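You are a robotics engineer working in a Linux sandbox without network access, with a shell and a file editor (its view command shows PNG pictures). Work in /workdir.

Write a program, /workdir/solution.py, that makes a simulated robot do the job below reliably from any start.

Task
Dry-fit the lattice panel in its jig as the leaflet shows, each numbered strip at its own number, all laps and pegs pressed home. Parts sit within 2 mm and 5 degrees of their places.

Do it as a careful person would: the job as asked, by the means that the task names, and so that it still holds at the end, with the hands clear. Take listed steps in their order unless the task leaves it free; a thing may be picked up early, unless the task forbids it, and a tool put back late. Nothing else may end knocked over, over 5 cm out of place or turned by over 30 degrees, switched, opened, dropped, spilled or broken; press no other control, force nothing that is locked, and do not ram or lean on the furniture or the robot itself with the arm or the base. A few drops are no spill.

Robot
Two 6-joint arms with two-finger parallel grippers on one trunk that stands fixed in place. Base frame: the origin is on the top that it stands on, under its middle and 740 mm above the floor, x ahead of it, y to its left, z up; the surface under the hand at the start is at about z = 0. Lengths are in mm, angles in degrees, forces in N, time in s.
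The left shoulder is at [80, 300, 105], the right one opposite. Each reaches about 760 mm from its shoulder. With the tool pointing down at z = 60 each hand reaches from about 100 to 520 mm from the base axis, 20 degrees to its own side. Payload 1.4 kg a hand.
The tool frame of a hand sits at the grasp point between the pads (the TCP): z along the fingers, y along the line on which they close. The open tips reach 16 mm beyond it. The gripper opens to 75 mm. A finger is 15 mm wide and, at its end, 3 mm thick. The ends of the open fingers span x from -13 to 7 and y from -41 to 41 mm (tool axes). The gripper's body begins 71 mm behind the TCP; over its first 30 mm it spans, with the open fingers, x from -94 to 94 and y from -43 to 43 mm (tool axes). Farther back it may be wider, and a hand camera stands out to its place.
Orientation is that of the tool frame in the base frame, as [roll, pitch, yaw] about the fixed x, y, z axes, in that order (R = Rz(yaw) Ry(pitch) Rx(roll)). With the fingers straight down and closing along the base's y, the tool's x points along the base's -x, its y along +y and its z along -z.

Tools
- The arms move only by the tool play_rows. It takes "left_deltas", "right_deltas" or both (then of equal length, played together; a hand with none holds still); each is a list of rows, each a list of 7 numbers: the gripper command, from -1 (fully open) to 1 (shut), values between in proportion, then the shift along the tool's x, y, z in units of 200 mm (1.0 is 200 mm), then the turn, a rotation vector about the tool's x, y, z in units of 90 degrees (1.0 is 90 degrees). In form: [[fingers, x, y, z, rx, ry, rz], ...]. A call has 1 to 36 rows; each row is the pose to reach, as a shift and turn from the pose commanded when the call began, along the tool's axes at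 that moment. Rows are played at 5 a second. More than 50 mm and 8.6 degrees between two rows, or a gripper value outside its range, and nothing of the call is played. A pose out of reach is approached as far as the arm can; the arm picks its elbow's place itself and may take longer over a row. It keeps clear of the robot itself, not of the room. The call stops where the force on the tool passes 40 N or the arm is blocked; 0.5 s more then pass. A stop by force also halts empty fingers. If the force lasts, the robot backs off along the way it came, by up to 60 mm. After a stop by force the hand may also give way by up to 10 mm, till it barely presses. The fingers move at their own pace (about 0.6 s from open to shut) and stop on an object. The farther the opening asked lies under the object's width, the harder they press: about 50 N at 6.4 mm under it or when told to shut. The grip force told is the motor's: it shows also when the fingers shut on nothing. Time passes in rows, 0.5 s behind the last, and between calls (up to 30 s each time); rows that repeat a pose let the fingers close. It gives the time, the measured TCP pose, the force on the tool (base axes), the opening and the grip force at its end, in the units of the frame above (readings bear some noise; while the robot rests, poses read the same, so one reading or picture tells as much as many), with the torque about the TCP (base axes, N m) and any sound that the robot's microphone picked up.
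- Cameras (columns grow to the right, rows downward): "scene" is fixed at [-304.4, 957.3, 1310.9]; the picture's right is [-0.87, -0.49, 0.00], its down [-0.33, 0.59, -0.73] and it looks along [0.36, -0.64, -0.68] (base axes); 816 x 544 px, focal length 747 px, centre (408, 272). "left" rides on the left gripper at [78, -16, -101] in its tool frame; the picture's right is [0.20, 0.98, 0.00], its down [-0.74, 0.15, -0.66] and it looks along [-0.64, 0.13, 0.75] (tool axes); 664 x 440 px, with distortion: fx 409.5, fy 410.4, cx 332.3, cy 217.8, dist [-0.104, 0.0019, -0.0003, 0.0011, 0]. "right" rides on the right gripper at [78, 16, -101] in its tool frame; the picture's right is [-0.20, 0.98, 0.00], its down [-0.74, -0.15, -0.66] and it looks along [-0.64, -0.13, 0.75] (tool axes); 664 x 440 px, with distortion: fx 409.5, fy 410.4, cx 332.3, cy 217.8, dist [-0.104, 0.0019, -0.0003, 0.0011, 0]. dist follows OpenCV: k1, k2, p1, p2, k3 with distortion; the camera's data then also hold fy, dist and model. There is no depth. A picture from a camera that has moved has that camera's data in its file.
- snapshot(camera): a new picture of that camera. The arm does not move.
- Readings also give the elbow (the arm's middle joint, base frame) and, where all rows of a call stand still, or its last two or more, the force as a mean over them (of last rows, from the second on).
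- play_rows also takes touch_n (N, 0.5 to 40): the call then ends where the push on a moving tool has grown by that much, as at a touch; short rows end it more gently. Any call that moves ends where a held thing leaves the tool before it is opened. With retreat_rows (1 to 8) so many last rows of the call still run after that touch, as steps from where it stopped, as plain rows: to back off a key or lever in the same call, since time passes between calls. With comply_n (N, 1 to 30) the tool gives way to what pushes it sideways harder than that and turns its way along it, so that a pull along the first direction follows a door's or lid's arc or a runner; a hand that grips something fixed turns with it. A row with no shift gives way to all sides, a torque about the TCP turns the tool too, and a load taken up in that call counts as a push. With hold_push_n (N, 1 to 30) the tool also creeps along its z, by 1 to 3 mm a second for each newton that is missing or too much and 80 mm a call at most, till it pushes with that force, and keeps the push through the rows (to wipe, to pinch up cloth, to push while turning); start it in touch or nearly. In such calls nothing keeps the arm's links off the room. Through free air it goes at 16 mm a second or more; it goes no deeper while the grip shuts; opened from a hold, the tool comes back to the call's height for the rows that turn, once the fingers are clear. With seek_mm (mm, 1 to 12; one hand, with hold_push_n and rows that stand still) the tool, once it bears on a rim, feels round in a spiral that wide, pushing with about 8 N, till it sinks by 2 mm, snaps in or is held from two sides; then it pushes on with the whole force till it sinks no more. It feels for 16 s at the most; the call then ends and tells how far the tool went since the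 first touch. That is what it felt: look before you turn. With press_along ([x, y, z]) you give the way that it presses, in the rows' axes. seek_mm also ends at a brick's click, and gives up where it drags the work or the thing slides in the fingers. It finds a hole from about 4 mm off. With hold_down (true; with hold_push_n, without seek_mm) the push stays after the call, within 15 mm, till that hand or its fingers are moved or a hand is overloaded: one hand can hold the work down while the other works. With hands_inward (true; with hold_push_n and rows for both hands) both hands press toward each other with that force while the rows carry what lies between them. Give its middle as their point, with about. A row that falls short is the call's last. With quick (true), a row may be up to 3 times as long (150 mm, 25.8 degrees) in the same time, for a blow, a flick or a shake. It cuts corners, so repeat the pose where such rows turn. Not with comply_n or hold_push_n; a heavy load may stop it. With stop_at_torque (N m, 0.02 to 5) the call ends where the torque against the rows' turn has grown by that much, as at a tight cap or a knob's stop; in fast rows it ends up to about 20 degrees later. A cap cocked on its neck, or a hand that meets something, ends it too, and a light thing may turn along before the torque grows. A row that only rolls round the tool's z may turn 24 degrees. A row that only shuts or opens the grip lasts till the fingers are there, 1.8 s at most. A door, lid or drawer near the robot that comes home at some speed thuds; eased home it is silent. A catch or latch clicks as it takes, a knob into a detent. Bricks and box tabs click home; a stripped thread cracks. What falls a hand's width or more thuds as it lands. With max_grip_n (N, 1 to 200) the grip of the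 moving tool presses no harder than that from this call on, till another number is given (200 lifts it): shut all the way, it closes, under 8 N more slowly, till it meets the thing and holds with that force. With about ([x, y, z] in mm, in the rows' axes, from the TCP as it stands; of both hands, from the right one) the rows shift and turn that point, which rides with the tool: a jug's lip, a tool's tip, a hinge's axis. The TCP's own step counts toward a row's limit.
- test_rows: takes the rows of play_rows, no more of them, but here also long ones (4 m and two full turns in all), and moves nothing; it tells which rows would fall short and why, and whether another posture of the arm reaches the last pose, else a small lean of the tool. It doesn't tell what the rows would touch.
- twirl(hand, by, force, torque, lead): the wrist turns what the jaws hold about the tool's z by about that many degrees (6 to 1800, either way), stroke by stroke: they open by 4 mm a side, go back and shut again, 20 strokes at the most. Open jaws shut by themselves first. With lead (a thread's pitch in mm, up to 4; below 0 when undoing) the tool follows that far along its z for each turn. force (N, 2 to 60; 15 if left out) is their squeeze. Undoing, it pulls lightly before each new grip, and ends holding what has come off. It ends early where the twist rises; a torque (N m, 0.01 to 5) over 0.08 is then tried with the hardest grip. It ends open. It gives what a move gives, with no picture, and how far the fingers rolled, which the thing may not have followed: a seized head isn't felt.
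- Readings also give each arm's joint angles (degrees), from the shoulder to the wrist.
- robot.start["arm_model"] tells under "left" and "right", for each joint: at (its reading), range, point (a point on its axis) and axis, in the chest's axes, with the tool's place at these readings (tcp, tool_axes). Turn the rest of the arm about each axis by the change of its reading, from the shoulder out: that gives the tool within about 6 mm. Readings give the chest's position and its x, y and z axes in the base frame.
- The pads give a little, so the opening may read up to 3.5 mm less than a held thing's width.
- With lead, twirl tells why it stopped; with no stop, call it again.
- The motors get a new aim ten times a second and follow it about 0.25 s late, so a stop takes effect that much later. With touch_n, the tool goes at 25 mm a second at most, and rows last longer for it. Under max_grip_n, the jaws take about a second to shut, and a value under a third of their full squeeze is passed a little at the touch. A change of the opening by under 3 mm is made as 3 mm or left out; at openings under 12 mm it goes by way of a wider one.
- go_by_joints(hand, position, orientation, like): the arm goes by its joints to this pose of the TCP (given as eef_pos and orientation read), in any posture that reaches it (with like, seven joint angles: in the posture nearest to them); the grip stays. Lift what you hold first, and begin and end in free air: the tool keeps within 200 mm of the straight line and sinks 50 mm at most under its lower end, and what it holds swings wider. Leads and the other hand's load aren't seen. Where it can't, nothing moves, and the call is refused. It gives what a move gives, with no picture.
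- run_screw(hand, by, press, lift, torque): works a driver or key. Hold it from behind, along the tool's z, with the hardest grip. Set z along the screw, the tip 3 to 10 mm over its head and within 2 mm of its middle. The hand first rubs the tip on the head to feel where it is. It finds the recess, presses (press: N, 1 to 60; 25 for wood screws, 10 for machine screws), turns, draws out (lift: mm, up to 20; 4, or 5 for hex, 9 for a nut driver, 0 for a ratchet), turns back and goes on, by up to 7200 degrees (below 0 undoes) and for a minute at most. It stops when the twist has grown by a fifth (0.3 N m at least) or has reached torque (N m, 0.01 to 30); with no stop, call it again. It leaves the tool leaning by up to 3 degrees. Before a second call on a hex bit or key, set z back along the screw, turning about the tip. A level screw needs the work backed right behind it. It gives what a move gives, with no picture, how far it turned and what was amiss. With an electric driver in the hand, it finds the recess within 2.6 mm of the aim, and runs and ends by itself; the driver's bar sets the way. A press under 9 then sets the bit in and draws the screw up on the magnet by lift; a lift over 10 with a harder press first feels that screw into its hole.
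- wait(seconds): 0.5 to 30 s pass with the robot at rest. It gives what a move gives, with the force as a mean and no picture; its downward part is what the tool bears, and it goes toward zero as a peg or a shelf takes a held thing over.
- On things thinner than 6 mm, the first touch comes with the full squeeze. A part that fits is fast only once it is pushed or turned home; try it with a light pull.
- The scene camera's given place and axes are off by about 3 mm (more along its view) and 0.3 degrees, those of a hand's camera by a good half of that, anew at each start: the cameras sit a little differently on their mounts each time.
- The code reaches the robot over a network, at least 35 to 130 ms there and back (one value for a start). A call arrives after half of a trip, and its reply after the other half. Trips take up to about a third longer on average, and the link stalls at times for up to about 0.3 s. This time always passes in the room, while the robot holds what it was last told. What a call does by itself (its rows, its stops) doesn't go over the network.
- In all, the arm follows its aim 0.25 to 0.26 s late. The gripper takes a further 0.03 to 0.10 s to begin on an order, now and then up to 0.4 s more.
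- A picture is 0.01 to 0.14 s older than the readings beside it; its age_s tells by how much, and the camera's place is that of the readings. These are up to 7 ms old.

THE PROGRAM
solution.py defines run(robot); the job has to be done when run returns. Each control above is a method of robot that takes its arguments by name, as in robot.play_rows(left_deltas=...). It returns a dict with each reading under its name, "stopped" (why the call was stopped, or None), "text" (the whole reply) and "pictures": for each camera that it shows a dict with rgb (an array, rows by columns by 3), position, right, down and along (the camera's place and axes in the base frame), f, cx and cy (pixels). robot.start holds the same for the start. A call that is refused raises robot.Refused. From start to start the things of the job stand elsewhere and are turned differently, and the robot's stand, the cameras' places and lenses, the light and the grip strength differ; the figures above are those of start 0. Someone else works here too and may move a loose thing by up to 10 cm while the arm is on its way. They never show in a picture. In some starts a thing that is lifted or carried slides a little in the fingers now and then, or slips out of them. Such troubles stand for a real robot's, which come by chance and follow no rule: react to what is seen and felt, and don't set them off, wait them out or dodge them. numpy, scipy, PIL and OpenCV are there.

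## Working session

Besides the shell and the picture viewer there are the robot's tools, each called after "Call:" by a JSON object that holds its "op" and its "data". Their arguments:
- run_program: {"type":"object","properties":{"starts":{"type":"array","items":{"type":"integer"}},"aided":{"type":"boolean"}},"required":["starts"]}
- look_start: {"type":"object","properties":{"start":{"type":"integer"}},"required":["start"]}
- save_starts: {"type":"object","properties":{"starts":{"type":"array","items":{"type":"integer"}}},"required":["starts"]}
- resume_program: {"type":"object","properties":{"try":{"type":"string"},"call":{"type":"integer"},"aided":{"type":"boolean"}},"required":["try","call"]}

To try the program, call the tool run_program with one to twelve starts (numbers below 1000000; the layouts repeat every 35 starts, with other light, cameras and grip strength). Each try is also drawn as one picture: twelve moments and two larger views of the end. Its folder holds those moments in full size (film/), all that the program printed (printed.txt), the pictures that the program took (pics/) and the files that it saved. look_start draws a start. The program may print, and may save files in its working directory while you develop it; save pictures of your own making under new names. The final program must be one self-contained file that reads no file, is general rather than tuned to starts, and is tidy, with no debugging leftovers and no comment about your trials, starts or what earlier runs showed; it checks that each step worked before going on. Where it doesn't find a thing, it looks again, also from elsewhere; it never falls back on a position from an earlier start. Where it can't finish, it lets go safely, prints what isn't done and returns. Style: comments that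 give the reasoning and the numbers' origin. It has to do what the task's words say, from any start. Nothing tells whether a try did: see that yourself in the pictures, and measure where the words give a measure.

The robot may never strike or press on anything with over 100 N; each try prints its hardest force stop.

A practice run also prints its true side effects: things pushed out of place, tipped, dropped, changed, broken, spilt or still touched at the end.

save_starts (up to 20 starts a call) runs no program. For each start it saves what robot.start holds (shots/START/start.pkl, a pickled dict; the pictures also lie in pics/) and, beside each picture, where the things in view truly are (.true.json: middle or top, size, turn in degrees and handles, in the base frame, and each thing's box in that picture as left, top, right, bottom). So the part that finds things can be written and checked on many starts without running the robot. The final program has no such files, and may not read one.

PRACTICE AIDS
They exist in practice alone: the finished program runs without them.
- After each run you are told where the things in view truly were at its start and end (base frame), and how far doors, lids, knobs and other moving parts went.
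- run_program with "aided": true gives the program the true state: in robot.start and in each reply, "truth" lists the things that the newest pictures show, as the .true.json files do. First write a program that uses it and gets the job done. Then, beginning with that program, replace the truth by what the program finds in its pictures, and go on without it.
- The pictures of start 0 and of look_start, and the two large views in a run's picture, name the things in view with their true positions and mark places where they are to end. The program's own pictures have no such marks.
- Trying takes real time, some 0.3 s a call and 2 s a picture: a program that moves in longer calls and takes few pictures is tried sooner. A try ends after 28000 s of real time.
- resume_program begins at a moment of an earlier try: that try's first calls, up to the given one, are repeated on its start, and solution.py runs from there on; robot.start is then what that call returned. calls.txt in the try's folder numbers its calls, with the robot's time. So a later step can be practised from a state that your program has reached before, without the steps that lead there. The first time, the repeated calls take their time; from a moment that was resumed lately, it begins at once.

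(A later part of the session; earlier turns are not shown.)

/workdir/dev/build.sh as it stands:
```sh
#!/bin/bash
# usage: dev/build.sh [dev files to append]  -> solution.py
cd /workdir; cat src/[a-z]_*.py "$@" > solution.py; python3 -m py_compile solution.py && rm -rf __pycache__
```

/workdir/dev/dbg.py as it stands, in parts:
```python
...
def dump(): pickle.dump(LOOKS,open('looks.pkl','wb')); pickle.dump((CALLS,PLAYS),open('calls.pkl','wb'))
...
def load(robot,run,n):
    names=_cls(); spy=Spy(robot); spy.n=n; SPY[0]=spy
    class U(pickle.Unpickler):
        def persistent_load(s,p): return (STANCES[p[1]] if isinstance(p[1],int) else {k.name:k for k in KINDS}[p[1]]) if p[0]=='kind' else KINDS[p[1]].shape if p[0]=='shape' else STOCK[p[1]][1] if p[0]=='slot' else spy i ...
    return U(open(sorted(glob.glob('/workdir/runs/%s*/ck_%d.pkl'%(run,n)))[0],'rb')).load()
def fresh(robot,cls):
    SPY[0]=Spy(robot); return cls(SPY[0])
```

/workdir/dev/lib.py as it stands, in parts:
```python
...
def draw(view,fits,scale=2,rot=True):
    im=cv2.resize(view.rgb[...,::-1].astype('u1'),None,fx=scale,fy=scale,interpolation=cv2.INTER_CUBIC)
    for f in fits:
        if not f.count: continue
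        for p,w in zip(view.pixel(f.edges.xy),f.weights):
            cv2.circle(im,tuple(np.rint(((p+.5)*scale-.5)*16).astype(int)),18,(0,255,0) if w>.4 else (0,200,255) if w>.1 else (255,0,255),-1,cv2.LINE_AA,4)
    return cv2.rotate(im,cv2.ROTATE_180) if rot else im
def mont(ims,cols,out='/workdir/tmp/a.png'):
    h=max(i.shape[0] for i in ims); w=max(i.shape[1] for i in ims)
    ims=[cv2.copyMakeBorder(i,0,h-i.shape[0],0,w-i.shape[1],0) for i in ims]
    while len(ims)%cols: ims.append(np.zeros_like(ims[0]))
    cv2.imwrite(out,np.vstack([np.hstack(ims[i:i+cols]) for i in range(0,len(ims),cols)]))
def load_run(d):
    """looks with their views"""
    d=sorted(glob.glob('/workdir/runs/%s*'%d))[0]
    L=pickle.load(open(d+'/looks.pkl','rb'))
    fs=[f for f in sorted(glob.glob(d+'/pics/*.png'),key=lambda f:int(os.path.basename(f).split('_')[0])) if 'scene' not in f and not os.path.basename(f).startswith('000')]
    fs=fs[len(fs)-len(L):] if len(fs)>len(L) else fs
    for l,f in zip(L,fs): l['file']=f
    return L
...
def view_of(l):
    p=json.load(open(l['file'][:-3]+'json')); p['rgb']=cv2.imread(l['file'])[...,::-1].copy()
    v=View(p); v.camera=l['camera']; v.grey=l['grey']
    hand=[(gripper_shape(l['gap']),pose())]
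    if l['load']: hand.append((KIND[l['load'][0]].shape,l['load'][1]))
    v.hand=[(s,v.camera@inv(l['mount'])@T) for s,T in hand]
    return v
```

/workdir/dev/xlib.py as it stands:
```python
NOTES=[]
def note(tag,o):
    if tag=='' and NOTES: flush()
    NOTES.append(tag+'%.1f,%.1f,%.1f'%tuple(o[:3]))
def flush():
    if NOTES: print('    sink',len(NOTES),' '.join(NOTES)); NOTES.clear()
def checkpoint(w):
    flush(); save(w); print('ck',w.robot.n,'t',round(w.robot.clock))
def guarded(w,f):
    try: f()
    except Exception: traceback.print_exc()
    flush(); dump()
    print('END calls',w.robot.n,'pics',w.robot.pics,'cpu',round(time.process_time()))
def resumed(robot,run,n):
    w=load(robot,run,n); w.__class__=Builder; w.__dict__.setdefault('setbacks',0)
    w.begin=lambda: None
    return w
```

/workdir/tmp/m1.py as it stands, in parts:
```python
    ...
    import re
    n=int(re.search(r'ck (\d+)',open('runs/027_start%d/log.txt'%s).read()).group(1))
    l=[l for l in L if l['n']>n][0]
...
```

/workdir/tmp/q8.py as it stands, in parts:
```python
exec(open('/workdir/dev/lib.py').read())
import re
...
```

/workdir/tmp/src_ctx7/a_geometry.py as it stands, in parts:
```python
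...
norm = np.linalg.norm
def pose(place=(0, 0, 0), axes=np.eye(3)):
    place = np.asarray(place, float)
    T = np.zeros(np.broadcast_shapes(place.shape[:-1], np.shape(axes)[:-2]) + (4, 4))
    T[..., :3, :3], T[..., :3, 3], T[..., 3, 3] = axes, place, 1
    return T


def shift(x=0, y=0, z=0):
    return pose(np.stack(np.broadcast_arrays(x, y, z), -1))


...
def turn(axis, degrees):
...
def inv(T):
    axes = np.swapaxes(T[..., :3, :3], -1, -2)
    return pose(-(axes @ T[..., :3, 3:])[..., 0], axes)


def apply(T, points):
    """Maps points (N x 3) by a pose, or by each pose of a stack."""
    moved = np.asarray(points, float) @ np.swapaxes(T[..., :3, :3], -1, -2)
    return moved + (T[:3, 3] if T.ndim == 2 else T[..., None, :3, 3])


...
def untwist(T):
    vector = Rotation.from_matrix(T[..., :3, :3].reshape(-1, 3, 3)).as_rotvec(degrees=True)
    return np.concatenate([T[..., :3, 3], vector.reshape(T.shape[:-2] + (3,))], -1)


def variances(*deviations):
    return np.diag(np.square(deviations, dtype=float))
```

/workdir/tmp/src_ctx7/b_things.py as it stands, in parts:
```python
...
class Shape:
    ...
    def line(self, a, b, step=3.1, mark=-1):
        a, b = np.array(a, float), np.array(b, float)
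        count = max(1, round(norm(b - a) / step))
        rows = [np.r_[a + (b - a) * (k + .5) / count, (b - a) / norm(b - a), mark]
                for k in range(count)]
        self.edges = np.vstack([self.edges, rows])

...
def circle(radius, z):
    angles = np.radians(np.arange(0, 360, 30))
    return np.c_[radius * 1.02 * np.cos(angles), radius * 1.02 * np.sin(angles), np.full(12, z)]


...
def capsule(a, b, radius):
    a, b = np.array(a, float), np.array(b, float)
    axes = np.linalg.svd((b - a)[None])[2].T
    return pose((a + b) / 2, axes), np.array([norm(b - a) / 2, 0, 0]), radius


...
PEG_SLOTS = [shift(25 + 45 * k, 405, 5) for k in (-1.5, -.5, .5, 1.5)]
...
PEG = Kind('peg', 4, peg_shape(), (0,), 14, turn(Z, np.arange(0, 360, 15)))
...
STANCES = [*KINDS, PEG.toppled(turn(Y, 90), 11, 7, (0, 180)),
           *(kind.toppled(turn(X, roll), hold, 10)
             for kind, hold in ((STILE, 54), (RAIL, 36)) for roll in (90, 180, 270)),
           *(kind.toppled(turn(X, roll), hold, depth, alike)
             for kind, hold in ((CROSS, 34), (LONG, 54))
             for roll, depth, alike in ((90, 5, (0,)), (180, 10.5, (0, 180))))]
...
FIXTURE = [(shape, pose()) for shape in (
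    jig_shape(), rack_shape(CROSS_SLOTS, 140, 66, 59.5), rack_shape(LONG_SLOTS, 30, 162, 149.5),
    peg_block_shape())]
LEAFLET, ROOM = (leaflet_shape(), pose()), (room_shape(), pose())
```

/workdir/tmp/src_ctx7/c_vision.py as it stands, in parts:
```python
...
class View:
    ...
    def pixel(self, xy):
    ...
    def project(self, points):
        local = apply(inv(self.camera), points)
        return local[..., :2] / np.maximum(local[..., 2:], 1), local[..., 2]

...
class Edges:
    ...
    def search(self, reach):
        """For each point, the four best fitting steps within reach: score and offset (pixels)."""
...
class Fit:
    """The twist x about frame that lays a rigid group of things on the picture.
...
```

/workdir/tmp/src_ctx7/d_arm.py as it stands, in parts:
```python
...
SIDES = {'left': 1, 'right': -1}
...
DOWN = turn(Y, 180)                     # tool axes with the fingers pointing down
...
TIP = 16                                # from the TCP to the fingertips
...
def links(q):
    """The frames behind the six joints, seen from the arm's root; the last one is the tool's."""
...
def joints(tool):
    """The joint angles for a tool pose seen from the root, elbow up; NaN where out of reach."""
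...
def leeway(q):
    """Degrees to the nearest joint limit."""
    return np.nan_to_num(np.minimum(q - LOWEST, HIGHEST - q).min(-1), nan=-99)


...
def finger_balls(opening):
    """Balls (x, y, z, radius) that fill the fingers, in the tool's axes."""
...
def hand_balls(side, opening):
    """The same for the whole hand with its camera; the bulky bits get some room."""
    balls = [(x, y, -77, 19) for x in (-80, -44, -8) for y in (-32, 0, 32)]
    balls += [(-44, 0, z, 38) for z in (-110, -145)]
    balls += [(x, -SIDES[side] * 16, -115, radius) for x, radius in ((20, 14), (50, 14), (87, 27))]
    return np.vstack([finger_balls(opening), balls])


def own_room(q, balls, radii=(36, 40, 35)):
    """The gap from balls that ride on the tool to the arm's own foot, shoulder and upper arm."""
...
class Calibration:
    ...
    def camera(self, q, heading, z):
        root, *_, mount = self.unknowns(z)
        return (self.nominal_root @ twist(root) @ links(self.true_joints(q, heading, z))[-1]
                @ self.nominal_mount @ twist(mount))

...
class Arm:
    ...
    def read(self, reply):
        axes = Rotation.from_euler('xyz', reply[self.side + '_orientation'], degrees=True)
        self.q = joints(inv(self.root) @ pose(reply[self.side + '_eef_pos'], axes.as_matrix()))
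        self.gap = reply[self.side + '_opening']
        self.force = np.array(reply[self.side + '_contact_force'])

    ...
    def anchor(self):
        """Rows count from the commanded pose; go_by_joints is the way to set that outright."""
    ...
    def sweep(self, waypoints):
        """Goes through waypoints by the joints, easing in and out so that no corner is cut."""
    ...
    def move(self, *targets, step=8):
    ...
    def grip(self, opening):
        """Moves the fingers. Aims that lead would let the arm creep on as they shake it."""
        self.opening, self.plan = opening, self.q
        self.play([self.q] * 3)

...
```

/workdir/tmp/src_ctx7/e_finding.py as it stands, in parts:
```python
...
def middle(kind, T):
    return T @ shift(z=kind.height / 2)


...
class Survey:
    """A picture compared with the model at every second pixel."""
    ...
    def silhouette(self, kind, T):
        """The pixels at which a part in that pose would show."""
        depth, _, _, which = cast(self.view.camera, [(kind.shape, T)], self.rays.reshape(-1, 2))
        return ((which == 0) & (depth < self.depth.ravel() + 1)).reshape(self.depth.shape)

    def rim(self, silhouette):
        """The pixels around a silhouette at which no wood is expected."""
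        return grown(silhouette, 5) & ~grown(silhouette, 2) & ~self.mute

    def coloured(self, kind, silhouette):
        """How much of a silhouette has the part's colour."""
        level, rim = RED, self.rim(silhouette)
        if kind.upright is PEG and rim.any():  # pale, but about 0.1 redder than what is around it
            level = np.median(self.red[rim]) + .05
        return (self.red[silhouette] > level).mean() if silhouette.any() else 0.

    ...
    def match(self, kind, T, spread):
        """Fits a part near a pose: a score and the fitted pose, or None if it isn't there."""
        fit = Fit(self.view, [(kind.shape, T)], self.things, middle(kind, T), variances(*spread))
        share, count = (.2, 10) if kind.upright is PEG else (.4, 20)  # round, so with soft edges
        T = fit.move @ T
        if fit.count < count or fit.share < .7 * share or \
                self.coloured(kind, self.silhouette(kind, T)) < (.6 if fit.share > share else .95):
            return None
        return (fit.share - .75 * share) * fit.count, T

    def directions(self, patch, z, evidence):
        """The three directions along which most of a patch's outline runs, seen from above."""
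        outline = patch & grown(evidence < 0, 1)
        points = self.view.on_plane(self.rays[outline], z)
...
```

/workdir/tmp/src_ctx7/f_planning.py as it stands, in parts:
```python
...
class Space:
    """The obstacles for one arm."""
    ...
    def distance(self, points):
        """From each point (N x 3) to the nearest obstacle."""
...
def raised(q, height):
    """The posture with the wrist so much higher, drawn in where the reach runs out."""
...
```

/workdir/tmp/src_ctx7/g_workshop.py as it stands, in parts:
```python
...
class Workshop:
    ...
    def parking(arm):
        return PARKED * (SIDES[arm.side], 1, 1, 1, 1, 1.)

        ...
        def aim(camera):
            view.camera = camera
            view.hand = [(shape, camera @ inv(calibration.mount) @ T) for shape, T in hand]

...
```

```bash
cd /workdir && cat > tmp/k3.py <<'E'
exec(open('/workdir/dev/lib.py').read())
ims=[]
for d in sorted(glob.glob('/workdir/runs/031*')):
    run=os.path.basename(d); L=load_run(run); log=open(d+'/log.txt').read()
    for l in L:
        if l['load'] or not 15<l['gap']<30: continue
        v=view_of(l); parts=[(STANCES[k],T,f) for k,T,f in l['parts'] if T is not None]
        tool=v.camera@inv(l['mount']); tip=apply(tool,[(0,0,10)])[0]
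        cands=[T for k,T,f in parts if k is PEG and not f]+PEG_SLOTS
        T=min(cands,key=lambda T:norm(T[:2,3]-tip[:2]))
        if norm(T[:2,3]-tip[:2])>8: continue
        s=Survey(v,FIXTURE+[LEAFLET]+[(k2.shape,T2) for k2,T2,_ in parts if norm(T2[:3,3]-T[:3,3])>5])
        fit=Fit(v,[(PEG.shape,T)],s.things,middle(PEG,T),variances(2,2,1,.2,.2,1))
        sil=s.silhouette(PEG,fit.move@T); ok=' %d refit'%l['n'] in log
        print(run,l['n'],'OK ' if ok else 'BAD',T[:3,3],fit.x[:3],round(fit.share,2),fit.count,'col %.2f in %.3f rim %.3f'%(s.coloured(PEG,sil),np.median(s.red[sil]),np.median(s.red[s.rim(sil)])))
        if not ok and run[-2:] in ('21','23','18') or len(ims)<2:
            c=v.pixel(v.project(middle(PEG,T)[None,:3,3])[0])[0].astype(int); im=draw(v,[fit],3,False)
            im=im[max(c[1]-45,0)*3:(c[1]+45)*3,max(c[0]-40,0)*3:(c[0]+40)*3].copy(); cv2.putText(im,'%s %d'%(run[-2:],l['n']),(4,20),0,.6,(0,255,255),1); ims.append(im)
mont(ims[:10],5)
E
OMP_NUM_THREADS=1 python3 tmp/k3.py
```

```text
031_start14 233 OK  [  2.5 405.    5. ] [ 0.33  1.9  -0.78] 0.71 31 col 1.00 in 0.141 rim 0.008
031_start14 274 OK  [ 92.5 405.    5. ] [-0.08  0.27  0.38] 0.38 26 col 0.98 in 0.156 rim 0.040
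031_start14 296 OK  [-130.    134.79   -0.  ] [-0.07 -2.33  0.73] 0.7 49 col 0.98 in 0.119 rim -0.007
031_start14 329 BAD [  30.3  -243.98   -0.  ] [-1.23  4.15  1.03] 0.1 57 col 0.00 in 0.194 rim 0.264
031_start14 433 BAD [ 47.5 405.    5. ] [-0.02 -0.99  0.14] 0.1 21 col 0.88 in 0.131 rim 0.042
031_start14 540 OK  [-42.5 405.    5. ] [ 0.15  0.06 -0.1 ] 0.4 30 col 0.92 in 0.139 rim 0.040
031_start14 679 OK  [ 47.5 405.    5. ] [0.18 0.26 0.35] 0.27 26 col 0.93 in 0.147 rim 0.044
031_start14 814 OK  [-156.12  130.06   -0.  ] [-2.57 -0.96  0.23] 0.65 48 col 0.97 in 0.119 rim -0.015
031_start15 185 OK  [-42.5 405.    5. ] [ 0.26  0.29 -0.09] 0.57 36 col 0.88 in 0.120 rim 0.034
031_start15 213 OK  [  2.5 405.    5. ] [ 0.33  0.77 -0.41] 0.57 37 col 0.99 in 0.111 rim 0.002
031_start15 242 OK  [ 47.5 405.    5. ] [-0.34 -0.05  0.12] 0.4 37 col 0.83 in 0.125 rim 0.051
031_start15 273 OK  [ 92.5 405.    5. ] [ 0.11  0.01 -0.07] 0.37 27 col 0.91 in 0.148 rim 0.047
031_start16 194 OK  [-42.5 405.    5. ] [0.   0.1  0.08] 0.66 34 col 0.92 in 0.132 rim 0.043
031_start16 225 OK  [  2.5 405.    5. ] [-0.13  0.27 -0.09] 0.67 36 col 0.95 in 0.138 rim 0.029
031_start16 260 OK  [ 47.5 405.    5. ] [-0.09 -0.01  0.23] 0.3 33 col 0.94 in 0.147 rim 0.057
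031_start16 288 OK  [ 92.5 405.    5. ] [-0.08  0.01  0.18] 0.44 32 col 0.95 in 0.162 rim 0.053
031_start18 248 BAD [  2.5 405.    5. ] [0.47 0.05 0.32] 0.17 26 col 0.95 in 0.144 rim 0.056
031_start18 251 OK  [  2.5 405.    5. ] [-0.02  0.06  0.29] 0.33 32 col 0.91 in 0.150 rim 0.064
031_start18 279 OK  [ 47.5 405.    5. ] [ 0.31 -0.61  0.15] 0.24 24 col 0.93 in 0.145 rim 0.060
031_start18 301 OK  [-193.6    85.64   -0.  ] [0.46 1.44 0.2 ] 0.68 49 col 0.99 in 0.114 rim -0.009
031_start18 333 OK  [ 92.5 405.    5. ] [ 0.22 -0.03  0.13] 0.62 36 col 0.96 in 0.162 rim 0.048
031_start18 357 OK  [-42.5 405.    5. ] [0.02 0.09 0.24] 0.22 26 col 0.94 in 0.150 rim 0.057
031_start19 199 OK  [-42.5 405.    5. ] [0.01 0.09 0.1 ] 0.44 37 col 0.94 in 0.128 rim 0.036
031_start19 230 OK  [  2.5 405.    5. ] [ 0.14 -0.02  0.18] 0.3 35 col 0.93 in 0.135 rim 0.034
031_start19 275 OK  [  61.52 -212.      0.  ] [-0.37  0.52 -0.27] 0.34 33 col 0.98 in 0.120 rim -0.002
031_start19 299 BAD [ 47.5 405.    5. ] [0. 0. 0.] 0 0 col 0.91 in 0.141 rim 0.050
031_start19 312 OK  [ 47.5 405.    5. ] [ 0.13  0.41 -0.16] 0.33 26 col 0.98 in 0.159 rim 0.046
031_start19 341 OK  [ 92.5 405.    5. ] [ 0.43  0.37 -0.24] 0.48 35 col 0.98 in 0.152 rim 0.028
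031_start19 394 BAD [-105.5   321.95   12.  ] [-1.22 -0.26  0.02] 0.06 32 col 0.00 in 0.281 rim 0.274
031_start21 258 OK  [ 47.5 405.    5. ] [ 0.07  0.6  -0.17] 0.62 34 col 0.94 in 0.142 rim 0.047
031_start21 280 BAD [  2.5 405.    5. ] [0. 0. 0.] 0 0 col 0.94 in 0.133 rim 0.056
031_start21 293 OK  [-42.5 405.    5. ] [-0.1   0.17  0.05] 0.39 31 col 0.89 in 0.141 rim 0.057
031_start21 332 BAD [  2.5 405.    5. ] [0. 0. 0.] 0 0 col 0.95 in 0.135 rim 0.056
031_start21 343 BAD [ 92.5 405.    5. ] [-0.08 -0.03  0.1 ] 0.17 27 col 0.91 in 0.159 rim 0.054
031_start21 352 BAD [  2.5 405.    5. ] [0. 0. 0.] 0 0 col 0.87 in 0.132 rim 0.056
031_start21 355 OK  [ 92.5 405.    5. ] [0.02 0.01 0.16] 0.22 28 col 0.95 in 0.161 rim 0.052
031_start23 212 BAD [  2.5 405.    5. ] [0. 0. 0.] 0 0 col 0.96 in 0.131 rim 0.051
031_start23 221 OK  [  2.5 405.    5. ] [ 0.07  0.05 -0.04] 0.31 29 col 0.91 in 0.146 rim 0.061
031_start23 247 OK  [ 47.5 405.    5. ] [ 0.26  0.52 -0.3 ] 0.66 36 col 0.96 in 0.146 rim 0.038
031_start23 276 BAD [ 92.5 405.    5. ] [-0.22  0.16 -0.07] 0.14 23 col 0.92 in 0.163 rim 0.050
031_start23 281 BAD [ 92.5 405.    5. ] [-0.33  0.04 -0.01] 0.15 28 col 0.94 in 0.159 rim 0.048
031_start23 286 OK  [ 92.5 405.    5. ] [ 0.32 -0.15  0.12] 0.25 33 col 0.92 in 0.160 rim 0.049
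031_start4 227 OK  [-42.5 405.    5. ] [ 0.14  0.16 -0.1 ] 0.58 34 col 0.98 in 0.147 rim 0.041
031_start4 255 OK  [  2.5 405.    5. ] [ 0.26  0.2  -0.16] 0.52 34 col 0.94 in 0.147 rim 0.042
031_start4 279 OK  [ 47.5 405.    5. ] [0.05 0.13 0.19] 0.31 29 col 0.95 in 0.159 rim 0.044
031_start4 307 OK  [ 92.5 405.    5. ] [ 0.26  0.19 -0.06] 0.42 30 col 0.99 in 0.171 rim 0.040
```

View /workdir/tmp/a.png

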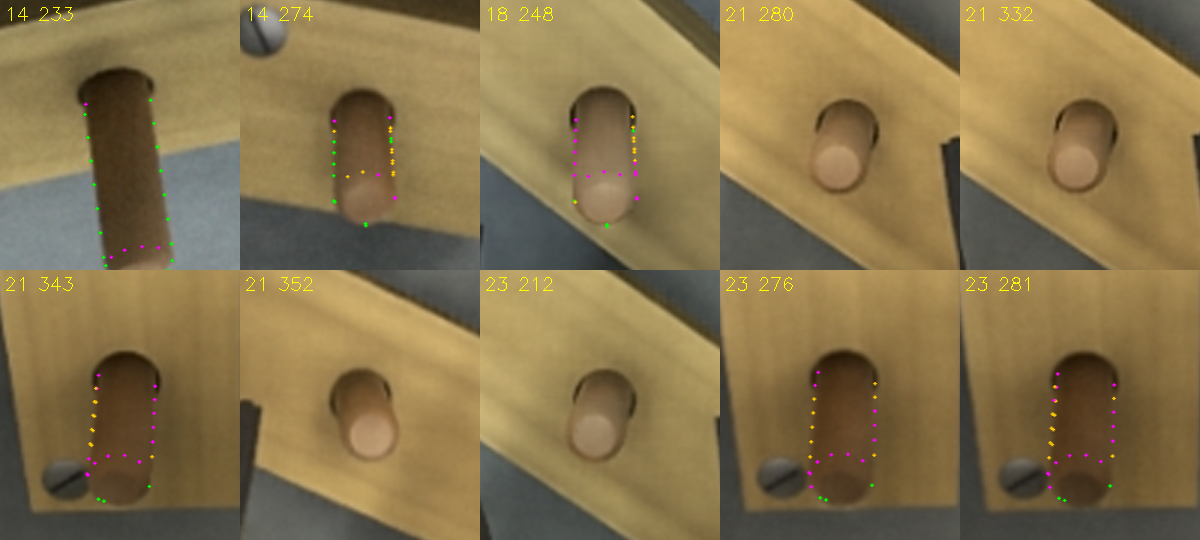

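```bash
cd /workdir && python3 - <<'E'
import re
p='src/e_finding.py'; s=open(p).read()
old=s[s.index("        share, count = (.2, 10) if kind.upright is PEG"):s.index("        return (fit.share - .75 * share) * fit.count, T")]
new='''        T = fit.move @ T
        # Where few edges are found, the colour has to be all the clearer. A peg is round and as
        # bright as its block, so it may show no edges at all.
        share, colour = (.2, .8) if kind.upright is PEG else (.4, .95)
        if kind.upright is not PEG and (fit.count < 20 or fit.share < .7 * share):
            return None
        if self.coloured(kind, self.silhouette(kind, T)) < (.6 if fit.share > share else colour):
            return None
'''
open(p,'w').write(s.replace(old,new))
E
cat > tmp/k4.py <<'E'
exec(open('/workdir/dev/lib.py').read())
import re,collections
out,qo=pickle.load(open('/workdir/runs/014_start3/tests.pkl','rb'))
print(collections.Counter((k,tuple(sorted(set(re.findall(r'row \d+: ([a-z \']+)[;)]',t))))) for k,qs,op,t in out))
print([t for k,qs,op,t in out if 'short' in t][1][:900])
E
python3 tmp/k4.py
```

```text
Counter({(1, ("the arm would meet the robot's body",)): 169, (2, ("the arm would meet the robot's body",)): 151, (0, ("the arm would meet the robot's body",)): 147, (0, ()): 137, (1, ()): 131, (2, ()): 99, (2, ('the arm would meet the other arm',)): 50, (0, ('the arm would meet the other arm',)): 16})
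left hand would fall short: row 10, 11, 12, 13, 14, 15, 16, 17, 18, 19, 20, 21, 22, 23, 24, 25, 26, 27, 28, 29, 30, 31, 32, 33, 34, 35 (row 10: the arm would meet the robot's body; short by 22.0 mm and 3.0 degrees; another posture of the arm reaches the last pose)
```

```bash
cd /workdir && cat > dev/x8.py <<'E'
import re
def run(robot):
    w=fresh(robot,Builder); out=[]; rng=np.random.default_rng(1)
    try:
        for arm in w.arms:
            arm.anchor(); arm.sweep([raised(arm.plan, 80), w.parking(arm)])
        def test(arm,qs,opening):
            steps=untwist(inv(links(arm.aim)[-1])@links(np.array(qs))[-1])
            rows=np.c_[np.full(len(qs),1-opening/37.5),steps[:,:3]/200,steps[:,3:]/90]
            try: return robot.test_rows(**{arm.side+'_deltas':rows.tolist()})
            except robot.Refused as e: return {'text':'REFUSED '+str(e)}
        t0=time.time()
        for real,N in ((7,700),(52,1200)):
            for arm in w.arms: arm.grip(real)
            while len(out)<N and time.time()-t0<900:
                a=rng.uniform(-1.9,1.9); k=[0,1,1,1,2][len(out)%5]
                arm=w.arms[0] if k==2 else w.arms[1] if k==1 else w.arms[rng.integers(2)]
                c=np.array([(0,0),(60,-300),(60,-300)][k]); p=c+rng.uniform(30,90)*np.array([np.cos(a),np.sin(a)])
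                tool=shift(*p,rng.uniform(10,70))@turn(Z,rng.uniform(-180,180))@turn(X,rng.normal(0,8))@DOWN@turn(Y,rng.uniform(-42,42))
                d=np.r_[p-c,0]/norm(p-c); d=d+(0,0,rng.uniform(0,.2)); d/=norm(d)
                path=joints(inv(arm.root)@pose(np.linspace(156,0,27)[:,None]*d)@tool)
                if leeway(path).min()<1: continue
                mid=arm.aim.copy(); mid[0]=np.clip(path[0,0],-50,50); mid[1]=-5; mid[2]=60; mid[3]=70; mid[5]=path[0,5]/2
                qs=np.vstack([np.linspace(arm.aim,mid,4)[1:],np.linspace(mid,path[0],7)[1:-1],path])
                op=real if len(out)%7 else 75-real
                out.append((k,arm.side,qs,op,real,test(arm,qs,op)['text']))
        pickle.dump(out,open('tests.pkl','wb')); print(len(out),time.time()-t0)
    except Exception: traceback.print_exc()
E
dev/build.sh dev/dbg.py dev/xlib.py dev/x8.py
```

```text
(no output)
```

Call:
{"op": "run_program", "data": {"starts": [21]}}

```text
start 21: the program ran to its end; ended at 158 s after 1208 calls; force stops 0; side effects: none; picture: runs/032_start21/film.png
truly, at the start (base frame, mm): frame stile middle [271.0, -441.0, 8.0], turned 1.0 degrees; frame rail middle [40.0, -544.0, 8.0], turned 76.0 degrees; frame stile middle [264.0, -504.0, 8.0], turned 0.0 degrees; frame rail middle [352.0, -662.0, 8.0], turned -128.0 degrees; numbered cross strip middle [-75.0, -68.0, 9.0], turned 96.0 degrees; numbered cross strip middle [67.0, -40.0, 9.0], turned 84.0 degrees; numbered cross strip middle [232.0, 13.0, 9.0], turned -177.0 degrees; numbered cross strip middle [235.0, 105.0, 16.0], turned -90.0 degrees; numbered cross strip middle [276.0, 105.0, 16.0], turned -90.0 degrees; numbered cross strip middle [317.0, 105.0, 16.0], turned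 -90.0 degrees; numbered cross strip middle [358.0, 105.0, 16.0], turned -90.0 degrees; long notched strip middle [361.0, -185.0, 16.0], turned -90.0 degrees; long notched strip middle [399.0, -185.0, 16.0], turned -90.0 degrees; corner peg middle [167.0, 220.0, 23.0], turned -90.0 degrees; corner peg middle [212.0, 220.0, 23.0], turned -90.0 degrees; corner peg middle [257.0, 220.0, 23.0], turned -90.0 degrees
truly, at the end (base frame, mm): frame stile middle [271.0, -441.0, 8.0], turned 1.0 degrees; frame rail middle [40.0, -544.0, 8.0], turned 76.0 degrees; frame stile middle [264.0, -504.0, 8.0], turned 0.0 degrees; frame rail middle [352.0, -662.0, 8.0], turned -128.0 degrees; numbered cross strip middle [-75.0, -68.0, 9.0], turned 96.0 degrees; numbered cross strip middle [67.0, -40.0, 9.0], turned 84.0 degrees; numbered cross strip middle [232.0, 13.0, 9.0], turned -177.0 degrees; numbered cross strip middle [235.0, 105.0, 16.0], turned -90.0 degrees; numbered cross strip middle [276.0, 105.0, 16.0], turned -90.0 degrees; numbered cross strip middle [317.0, 105.0, 16.0], turned -90.0 degrees; numbered cross strip middle [358.0, 105.0, 16.0], turned -90.0 degrees; long notched strip middle [361.0, -185.0, 16.0], turned -90.0 degrees; long notched strip middle [399.0, -185.0, 16.0], turned -90.0 degrees; star knob middle [335.0, 478.0, 12.0], turned -90.0 degrees; leaflet middle [515.0, -170.0, 133.0], turned -90.0 degrees
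1200 228.98257279396057
```

```bash
cd /workdir && cat > tmp/k5.py <<'E'
exec(open('/workdir/dev/lib.py').read())
import re,collections
out=pickle.load(open('/workdir/runs/032_start21/tests.pkl','rb'))
B=[]; FREE=[]; cnt=collections.Counter()
for k,side,qs,op,real,t in out:
    m=re.search(r'\(row (\d+): ([a-z \']+); short by ([\d.]+) mm',t)
    if not m: cnt[k,'none' if 'short' not in t else t[:90]]+=1; FREE+= [(k,side,qs[-1],op,real)] if 'short' not in t and 'REF' not in t else []; continue
    r=int(m[1])-1; s=float(m[3]); cnt[k,m[2],r>9,s<=7]+=1
    if r>9 and s<=7: B.append((k,side,(qs[r]+qs[r-1])/2,op,real,m[2],s))
if __name__=='__main__':
  print(cnt); print(collections.Counter(b[6] for b in B))
  for k in range(3):
    for why in {b[5] for b in B}:
      for real in (7,52):
       for same in (True,False):
        R=[]
        for kk,side,q,op,re_,w,s in B:
            if (kk,w,re_,op==re_)!=(k,why,real,same): continue
            T=shift(60,300*SIDES[side],105)@links(q)[-1]; hb=hand_balls(side,real); pts=apply(T,hb[:,:3])
            if k==1: R.append(own_room(q,np.vstack([hb[-14:],finger_balls(real)+(0,0,0,8)])))
            else:
                body=Space(None,[capsule((0, 0, 0), (0, 0, 32), 49), capsule((0, 0, 32), (0, 0, 85), 35),capsule((0, 0, 90), (-155, 0, 550), 25)] if k==0 else [capsule((60,-300,15),(60,-300,135),91)])
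                R.append((body.distance(pts)-hb[:,3]).min())
        if R: print(k,why,real,same,len(R),np.percentile(R,(0,5,25,50,75,95,100)))
E
OMP_NUM_THREADS=1 python3 tmp/k5.py
```

```text
Counter({(1, "the arm would meet the robot's body", True, True): 504, (1, "the arm would meet the robot's body", True, False): 140, (2, "the arm would meet the robot's body", True, True): 87, (0, "the arm would meet the robot's body", True, True): 78, (0, "the arm would meet the robot's body", False, False): 54, (1, "the arm would meet the robot's body", False, False): 49, (2, "the arm would meet the robot's body", False, False): 45, (2, 'the arm would meet the other arm', True, True): 40, (0, 'none'): 28, (2, "the arm would meet the robot's body", True, False): 26, (0, "the arm would meet the robot's body", True, False): 24, (0, 'the arm would meet the other arm', False, False): 17, (2, 'left hand would fall short: row 8, 9, 10, 11, 12, 13, 14, 15, 16, 17, 18, 19, 20, 21, 22, '): 13, (1, 'none'): 11, (2, 'the arm would meet the other arm', True, False): 10, (0, 'left hand would fall short: row 8, 9, 10, 11, 12, 13, 14, 15, 16, 17, 18, 19, 20, 21, 22, '): 8, (1, 'right hand would fall short: row 9, 10, 11, 12, 13, 14, 15, 16, 17, 18, 19, 20, 21, 22, 23'): 8, (0, "the arm would meet the robot's body", False, True): 7, (2, "the arm would meet the robot's body", False, True): 7, (0, 'left hand would fall short: row 9, 10, 11, 12, 13, 14, 15, 16, 17, 18, 19, 20, 21, 22, 23,'): 7, (0, 'right hand would fall short: row 8, 9, 10, 11, 12, 13, 14, 15, 16, 17, 18, 19, 20, 21, 22,'): 6, (1, "the arm would meet the robot's body", False, True): 5, (2, 'left hand would fall short: row 9, 10, 11, 12, 13, 14, 15, 16, 17, 18, 19, 20, 21, 22, 23,'): 4, (0, 'right hand would fall short: row 9, 10,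 11, 12, 13, 14, 15, 16, 17, 18, 19, 20, 21, 22, 23'): 3, (2, 'none'): 3, (2, 'left hand would fall short: row 7, 8, 9, 10, 11, 12, 13, 14, 15, 16, 17, 18, 19, 20, 21, 2'): 2, (0, 'right hand would fall short: row 8, 9, 10, 11, 12, 13 (row 8: joint 4 at its end (1 is at '): 1, (2, 'the arm would meet the other arm', False, False): 1, (2, 'left hand would fall short: row 7, 9, 10, 11, 12, 13, 14, 15, 16, 29, 30, 31, 32, 33, 34, '): 1, (0, 'left hand would fall short: row 7, 9, 10, 11, 12, 13, 14, 15, 16, 17, 32, 33, 34, 35 (row '): 1, (0, 'left hand would fall short: row 7, 8, 9, 10, 11, 12, 13, 14, 15, 16, 17, 18, 19, 20, 21, 2'): 1, (1, 'right hand would fall short: row 7, 22, 23, 24, 25, 26, 27, 28, 29, 30, 31, 32, 33, 34, 35'): 1, (2, 'left hand would fall short: row 8, 25, 26, 27, 28, 29, 30, 31, 32, 33, 34, 35 (row 8: join'): 1, (0, 'left hand would fall short: row 8, 9, 10, 11, 12, 13, 28, 29, 30, 31, 32, 33, 34, 35 (row '): 1, (1, 'right hand would fall short: row 7, 8, 9, 10, 11, 12, 13, 14, 15, 16, 17, 18, 19, 20, 21, '): 1, (1, 'right hand would fall short: row 8, 9, 10, 11, 12, 13, 14, 15, 16, 17, 18, 19, 20, 21, 22,'): 1, (0, 'right hand would fall short: row 7, 9, 10, 11, 12, 13, 14, 15, 16, 17, 18, 19, 20, 21, 22,'): 1, (0, 'left hand would fall short: row 7, 9, 10, 11, 26, 27, 28, 29, 30, 31, 32, 33, 34, 35 (row '): 1, (0, 'right hand would fall short: row 7, 8, 9, 10, 11, 12, 13, 14, 15, 16, 17, 18, 19, 20, 21, '): 1, (0, 'right hand would fall short: row 8, 9, 10, 29, 30, 31, 32, 33, 34, 35 (row 8: joint 4 at i'): 1})
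Counter({6.0: 176, 5.0: 169, 4.0: 159, 7.0: 136, 3.0: 69})
0 the arm would meet the robot's body 7 True 38 [-20.27 -18.61 -12.76  -4.63   3.13  84.19 107.21]
0 the arm would meet the robot's body 7 False 8 [-21.44 -18.67 -10.59  -2.57   8.91  23.11  26.59]
0 the arm would meet the robot's body 52 True 27 [-18.96 -13.67  -2.45   0.88   4.34   7.52 104.47]
0 the arm would meet the robot's body 52 False 5 [-19.13 -16.31  -5.04   4.02   4.23  10.67  12.28]
1 the arm would meet the robot's body 7 True 251 [-15.88 -10.28  -4.95   1.03  11.27  27.59  54.28]
1 the arm would meet the robot's body 7 False 33 [-10.96  -6.98  -2.8    1.32  14.27  32.9   36.39]
1 the arm would meet the robot's body 52 True 184 [-13.69  -9.26  -3.16   1.47  15.33  42.38  49.89]
1 the arm would meet the robot's body 52 False 36 [-14.53  -7.52  -0.54   4.51  20.99  32.92  35.43]
2 the arm would meet the robot's body 7 True 47 [-50.14 -45.11 -26.72 -20.34  -6.25  13.68  65.47]
2 the arm would meet the robot's body 7 False 5 [-36.47 -34.1  -24.62 -23.67 -13.29  -1.28   1.73]
2 the arm would meet the robot's body 52 True 30 [-44.47 -42.53 -31.53 -16.81  -6.61  34.57  81.37]
2 the arm would meet the robot's body 52 False 5 [-39.74 -36.83 -25.21 -10.63  -8.38  43.18  56.07]
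2 the arm would meet the other arm 7 True 19 [-61.79 -58.54 -49.48 -43.68 -37.53 -18.97 -17.97]
2 the arm would meet the other arm 7 False 3 [-41.47 -39.53 -31.77 -22.06 -16.31 -11.71 -10.56]
2 the arm would meet the other arm 52 True 14 [-43.81 -41.41 -37.11 -34.11 -28.58 -23.29 -18.82]
2 the arm would meet the other arm 52 False 4 [-40.13 -39.72 -38.09 -33.43 -28.81 -27.26 -26.87]
```

```bash
cd /workdir && cat > tmp/k6.py <<'E'
__name__='x'; exec(open('/workdir/tmp/k5.py').read())
im=np.full((760,1300,3),255,'u1')
for k,side,q,op,real,w,s in B:
    T=shift(60,300*SIDES[side],105)@links(q)[-1]; tip=apply(T,[(0,0,TIP)])[0]
    hb=hand_balls(side,real)
    if k==1:
        r=own_room(q,np.vstack([hb[-14:],finger_balls(real)+(0,0,0,8)]))
        col=(0,0,255) if r>20 else (0,160,255) if r>8 else (0,160,0) if r>-5 else (255,0,0)
        cv2.circle(im,(int(150+1.7*(tip[0]-60)),int(380-1.7*(tip[1]+300))),3,col,-1)
        cv2.circle(im,(int(600+3*np.hypot(tip[0]-60,tip[1]+300)),int(700-6*tip[2])),3,col,-1)
cv2.circle(im,(150,380),68,(0,0,0),1); cv2.circle(im,(150,380),170,(0,0,0),1)
for r in range(0,201,50): cv2.line(im,(600+3*r,0),(600+3*r,700),(200,200,200))
for z in range(0,101,20): cv2.line(im,(600,700-6*z),(1300,700-6*z),(200,200,200))
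cv2.imwrite('/workdir/tmp/a.png',im)
E
OMP_NUM_THREADS=1 python3 tmp/k6.py
```

```text
(no output)
```

View /workdir/tmp/a.png

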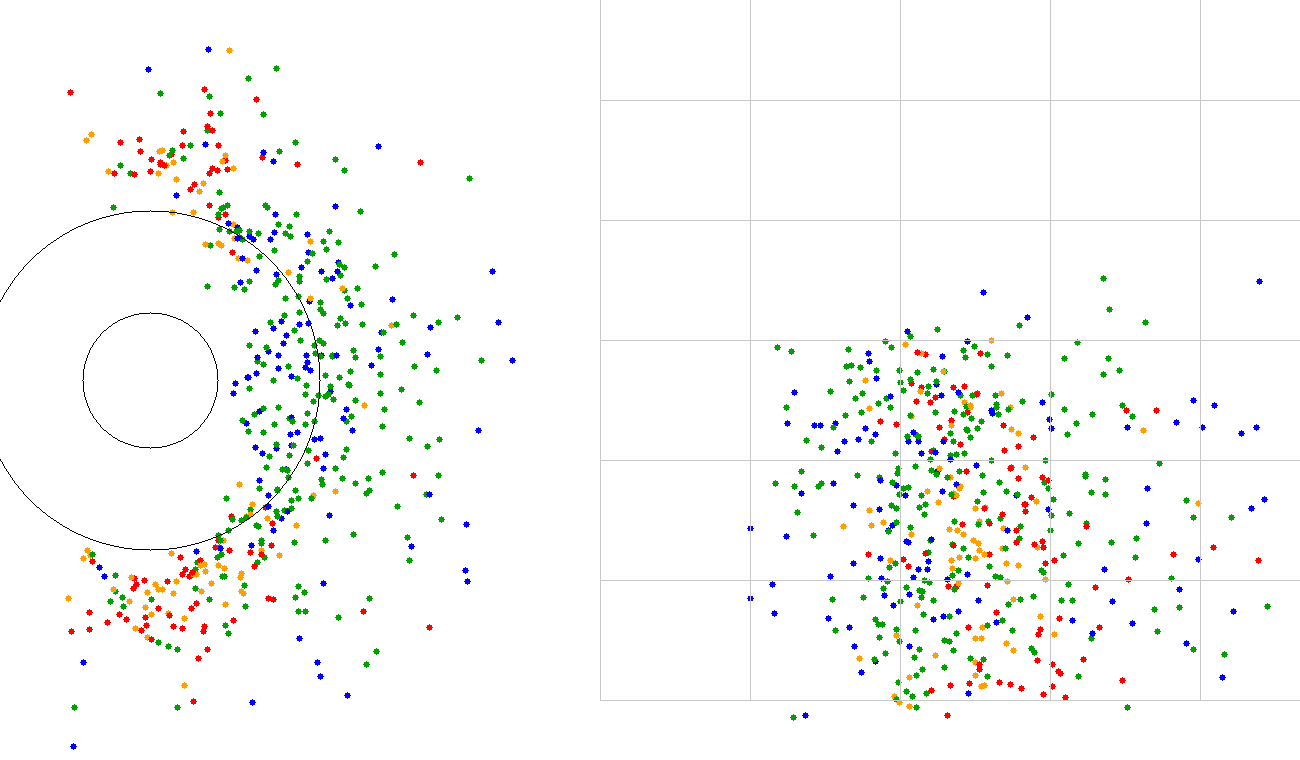

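```bash
cd /workdir && cat > tmp/k7.py <<'E'
__name__='x'; exec(open('/workdir/tmp/k5.py').read())
from scipy.optimize import least_squares
D=[b for b in B if b[0]==1]
q=np.array([b[2] for b in D]); F=links(q); real=np.array([b[4] for b in D]); op=np.array([b[3] for b in D])
def boxd(p,c,h):
    b=np.abs(p-c)-h; return norm(np.maximum(b,0),axis=-1)+np.minimum(b.max(-1),0)
for name,O in (('real',real),('op',op),('75',0*op+75),('30',0*op+30)):
    HB=np.array([hand_balls('right',o) for o in O]); n=HB.shape[1]
    grp=np.r_[[0]*(n-14-24),[1]*24,[2]*9,3,3,4,4,5]
    P=np.einsum('nij,nkj->nki',F[5][:,:3,:3],HB[...,:3])+F[5][:,None,:3,3]
    M=inv(F[1]); L=np.einsum('nij,nkj->nki',M[:,:3,:3],P)+M[:,None,:3,3]
    def parts(x):
        R=HB[...,3]+np.r_[x[:6]][grp]
        a=boxd(P,(0,0,-200),np.r_[x[6],x[7],200+x[8]])-R
        b=norm(L,axis=-1)-x[9]-R
        l=L.copy(); l[...,2]-=l[...,2].clip(0,264); c=norm(l,axis=-1)-x[10]-R
        return np.stack([a,b,c],1)
    x0=np.r_[8,8,0,0,0,0,36,100,-40,40,35.]
    f=lambda x: np.r_[parts(x).min((1,2)),(x-x0)*.02]
    r=least_squares(f,x0,loss='soft_l1',f_scale=2); res=f(r.x)[:len(D)]
    print(name,r.x,np.percentile(res,(0,5,25,50,75,95,100)))
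    p=parts(r.x).reshape(len(D),-1).argmin(1); print(sorted(collections.Counter(zip((p//n).tolist(),grp[p%n].tolist())).items()))
E
OMP_NUM_THREADS=1 python3 tmp/k7.py
```

```text
real [-24.89 -26.53 -35.33 -36.58 -21.27 -39.48  57.41 132.59 -24.89  74.74  68.51] [-15.21  -6.35  -2.83  -0.11   2.89   6.88  23.23]
[((0, 0), 122), ((0, 1), 69), ((0, 2), 3), ((0, 5), 3), ((1, 0), 3), ((1, 1), 81), ((1, 2), 60), ((1, 3), 3), ((1, 4), 15), ((1, 5), 39), ((2, 4), 2), ((2, 5), 104)]
op [-25.73 -25.37 -31.34 -34.29 -19.03 -37.06  55.61 131.05 -22.45  72.37  66.16] [-28.7   -8.27  -2.97  -0.13   3.36   9.22  26.24]
[((0, 0), 99), ((0, 1), 83), ((0, 2), 6), ((0, 5), 4), ((1, 0), 1), ((1, 1), 74), ((1, 2), 75), ((1, 3), 3), ((1, 4), 14), ((1, 5), 38), ((2, 4), 1), ((2, 5), 106)]
75 [-34.04 -53.29 -24.47 -31.29 -12.91 -33.58  62.74 131.69 -22.96  68.24  63.05] [-21.24 -13.03  -4.64  -0.08   4.5   10.92  21.84]
[((0, 0), 180), ((0, 2), 23), ((0, 5), 5), ((1, 0), 17), ((1, 2), 120), ((1, 4), 14), ((1, 5), 38), ((2, 4), 6), ((2, 5), 101)]
30 [-28.1  -25.68 -27.58 -31.52 -15.96 -35.55  56.13 135.63 -23.02  70.48  64.58] [-16.39 -10.34  -4.21  -0.1    4.12  10.89  17.7 ]
[((0, 0), 111), ((0, 1), 79), ((0, 2), 7), ((0, 5), 4), ((1, 1), 46), ((1, 2), 103), ((1, 3), 2), ((1, 4), 13), ((1, 5), 37), ((2, 4), 3), ((2, 5), 99)]
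```

```bash
cd /workdir && sed -i 's|if r>9 and s<=7: B.append((k,side,(qs\[r\]+qs\[r-1\])/2,op,real,m\[2\],s))|if r>9 and s<=11: B.append((k,side,qs[r]+(qs[r-1]-qs[r])*s/6,op,real,m[2],s))|' tmp/k5.py && cat > tmp/k7.py <<'E'
__name__='x'; exec(open('/workdir/tmp/k5.py').read())
from scipy.optimize import least_squares
D=[b for b in B if b[0]==1]
q=np.array([b[2] for b in D]); F=links(q); real=np.array([b[4] for b in D]); op=np.array([b[3] for b in D])
def boxd(p,c,h):
    b=np.abs(p-c)-h; return norm(np.maximum(b,0),axis=-1)+np.minimum(b.max(-1),0)
for name,O in (('real',real),):
    HB=np.array([hand_balls('right',o) for o in O]); n=HB.shape[1]
    grp=np.r_[[0]*(n-14-24),[1]*24,[2]*9,3,3,4,4,5]
    P=np.einsum('nij,nkj->nki',F[5][:,:3,:3],HB[...,:3])+F[5][:,None,:3,3]
    M=inv(F[1]); L=np.einsum('nij,nkj->nki',M[:,:3,:3],P)+M[:,None,:3,3]
    M=inv(F[0]); L0=np.einsum('nij,nkj->nki',M[:,:3,:3],P)+M[:,None,:3,3]
    def parts(x):
        R=HB[...,3]+np.r_[0,x[1:6]][grp]
        a=boxd(P,(0,0,-200),np.r_[x[6],x[7],200+x[8]])-R
        b=boxd(L0,(x[11],x[14],-100),(x[9],x[12],100+x[13]))-R-x[0]
        l=L.copy(); l[...,2]-=l[...,2].clip(0,264); l[...,1]-=l[...,1].clip(-x[15],x[15]); c=norm(l,axis=-1)-x[10]-R
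        return np.stack([a,b,c],1)
    x0=np.r_[20,0,0,0,0,0,36,100,-40,20,30.,20,20,20,0,10]
    f=lambda x: np.r_[parts(x).min((1,2)),(x-x0)*.05]
    r=least_squares(f,x0,loss='soft_l1',f_scale=2); res=f(r.x)[:len(D)]
    print(name,r.x,np.percentile(res,(0,1,5,25,50,75,95,99,100)))
    p=parts(r.x).reshape(len(D),-1).argmin(1); keys=list(zip((p//n).tolist(),grp[p%n].tolist()))
    for key in sorted(set(keys)): print(key,keys.count(key),np.percentile([e for e,k in zip(res,keys) if k==key],(0,10,50,90,100)))
    for i in np.argsort(-res)[:8]: print(res[i].round(1),q[i],untwist(F[5][i])[:3],real[i],keys[i])
E
OMP_NUM_THREADS=1 python3 tmp/k7.py
```

```text
real [-17.4   -3.17 -12.38 -13.89   0.16 -19.7   34.04 108.18 -42.19  45.49  52.89  45.49  15.59  39.01  -7.32  -1.39] [-12.75  -9.02  -7.05  -3.41   0.09   2.58   6.46  10.19  63.06]
(0, 0) 140 [-12.75  -5.32  -0.29   5.9   31.57]
(0, 1) 92 [-8.61 -5.   -0.12  6.62 63.06]
(0, 2) 6 [-3.9  -3.28  3.99  9.96 11.29]
(0, 5) 3 [5.66 5.81 6.42 8.8  9.4 ]
(1, 0) 5 [-0.95 -0.64  1.99  5.54  6.12]
(1, 1) 37 [-7.02 -4.61 -0.04  2.33  5.59]
(1, 2) 17 [-3.85 -2.08 -0.05  4.04  6.35]
(1, 3) 4 [-1.32 -1.15 -0.71  1.5   2.43]
(1, 4) 1 [0.69 0.69 0.69 0.69 0.69]
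(1, 5) 3 [-4.09 -3.4  -0.66  4.87  6.25]
(2, 0) 8 [-5.09 -3.24 -0.54  1.83  2.27]
(2, 1) 60 [-6.59 -3.76  0.52  5.08  7.51]
(2, 2) 69 [-7.73 -5.26 -0.24  4.16  9.28]
(2, 3) 2 [-0.74 -0.33  1.34  3.    3.42]
(2, 4) 26 [-8.55 -5.51 -0.05  3.64  4.74]
(2, 5) 171 [-11.93  -7.52   0.38   4.31  10.69]
63.1 [ 94.25   7.12 127.92  72.31 -31.24  51.98] [104.22 161.32 -32.59] 7 (0, 1)
38.5 [ 89.77   9.94 133.24  66.08 -25.25  49.24] [101.6  132.23 -69.47] 7 (0, 1)
31.6 [ 90.57  13.9  127.53  68.33 -13.4   35.82] [ 62.21 138.67 -79.67] 7 (0, 0)
11.3 [  28.28  -31.7   162.08   44.63   40.56 -106.43] [ 51.75 187.05 -59.57] 7 (0, 2)
10.7 [ 35.12 -36.09 156.09  23.62  -4.32  -3.02] [180.62 114.57 -76.49] 52 (2, 5)
10.4 [-28.52  -8.65 135.82  75.43  -6.79  38.53] [ 56.12 -83.84 -43.76] 7 (0, 0)
10.4 [ 92.56 -21.11 141.88  56.42  -4.65 -43.18] [-23.02 145.03 -71.  ] 52 (0, 0)
9.9 [ 85.95 -34.42 153.74  48.2   18.96  71.47] [ -3.72 153.69 -91.95] 7 (0, 1)
```

```bash
cd /workdir && cat > tmp/k7.py <<'E'
__name__='x'; exec(open('/workdir/tmp/k5.py').read())
from scipy.optimize import least_squares
D=[]
for k,side,qs,op,real,t in out:
    m=re.search(r'\(row (\d+): ([a-z \']+); short by ([\d.]+) mm',t)
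    if m and k==1 and int(m[1])>11: D.append((qs[int(m[1])-1],qs[int(m[1])-2],real,float(m[3])))
q1,q0,real,s=(np.array(a) for a in zip(*D))
def boxd(p,c,h):
    b=np.abs(p-c)-h; return norm(np.maximum(b,0),axis=-1)+np.minimum(b.max(-1),0)
HB=np.array([hand_balls('right',o) for o in real]); n=HB.shape[1]
grp=np.r_[[0]*(n-14-24),[1]*24,[2]*9,3,3,4,4,5]
def parts(x):
    F=links(q1+(q0-q1)*(.5+x[17]*(s-5.5)/6)[:,None]+np.r_[x[11:17]])
    P=np.einsum('nij,nkj->nki',F[5][:,:3,:3],HB[...,:3])+F[5][:,None,:3,3]
    M=inv(F[1]); L=np.einsum('nij,nkj->nki',M[:,:3,:3],P)+M[:,None,:3,3]
    R=HB[...,3]+np.r_[x[:6]][grp]
    a=boxd(P,(0,0,-200),np.r_[x[6],x[7],200+x[8]])-R
    b=norm(L,axis=-1)-x[9]-R
    l=L.copy(); l[...,2]-=l[...,2].clip(0,264); c=norm(l,axis=-1)-x[10]-R
    return np.stack([a,b,c],1)
x0=np.r_[8,8,0,0,0,0,36,100,-40,40,35.,0,0,0,0,0,0,0]
f=lambda x: np.r_[parts(x).min((1,2)),(x-x0)*.05,(x[6]-36)*3]
r=least_squares(f,x0,loss='soft_l1',f_scale=2); res=f(r.x)[:len(D)]
print(r.x,np.percentile(res,(0,1,5,25,50,75,95,99,100)))
p=parts(r.x).reshape(len(D),-1).argmin(1); keys=list(zip((p//n).tolist(),grp[p%n].tolist()))
for key in sorted(set(keys)): print(key,keys.count(key),np.percentile([e for e,k in zip(res,keys) if k==key],(0,10,50,90,100)))
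E
OMP_NUM_THREADS=1 python3 tmp/k7.py
```

```text
[-11.15 -12.4  -19.75 -13.93  -1.43 -24.54  38.34 105.88 -26.78  48.4   48.17   0.66  -5.79   0.79   3.25  -0.77  -1.02   0.75] [-9.61 -7.47 -5.7  -2.45  0.04  2.19  6.55  8.9  62.11]
(0, 0) 134 [-8.79 -4.28  0.08  5.38 33.97]
(0, 1) 114 [-8.61 -4.41 -0.47  5.75 62.11]
(0, 2) 7 [-5.09 -2.48  1.5   4.78  5.4 ]
(0, 4) 1 [1.29 1.29 1.29 1.29 1.29]
(0, 5) 4 [-4.53 -3.42 -0.17  2.62  3.53]
(1, 0) 7 [-7.33 -5.98 -3.49 -0.84 -0.68]
(1, 1) 95 [-5.89 -3.74  0.3   4.14  7.48]
(1, 2) 76 [-7.46 -5.86  0.03  5.1   8.9 ]
(1, 3) 10 [-4.81 -4.04  0.46  3.21  5.4 ]
(1, 4) 15 [-9.37 -3.2   0.2   3.08  6.45]
(1, 5) 22 [-9.61 -7.14  0.28  2.76  6.29]
(2, 1) 1 [-0.05 -0.05 -0.05 -0.05 -0.05]
(2, 2) 4 [-1.84 -0.66  2.71  3.6   3.71]
(2, 4) 31 [-7.48 -5.06 -0.65  5.35  7.71]
(2, 5) 122 [-8.23 -5.02  0.25  6.07  9.61]
```

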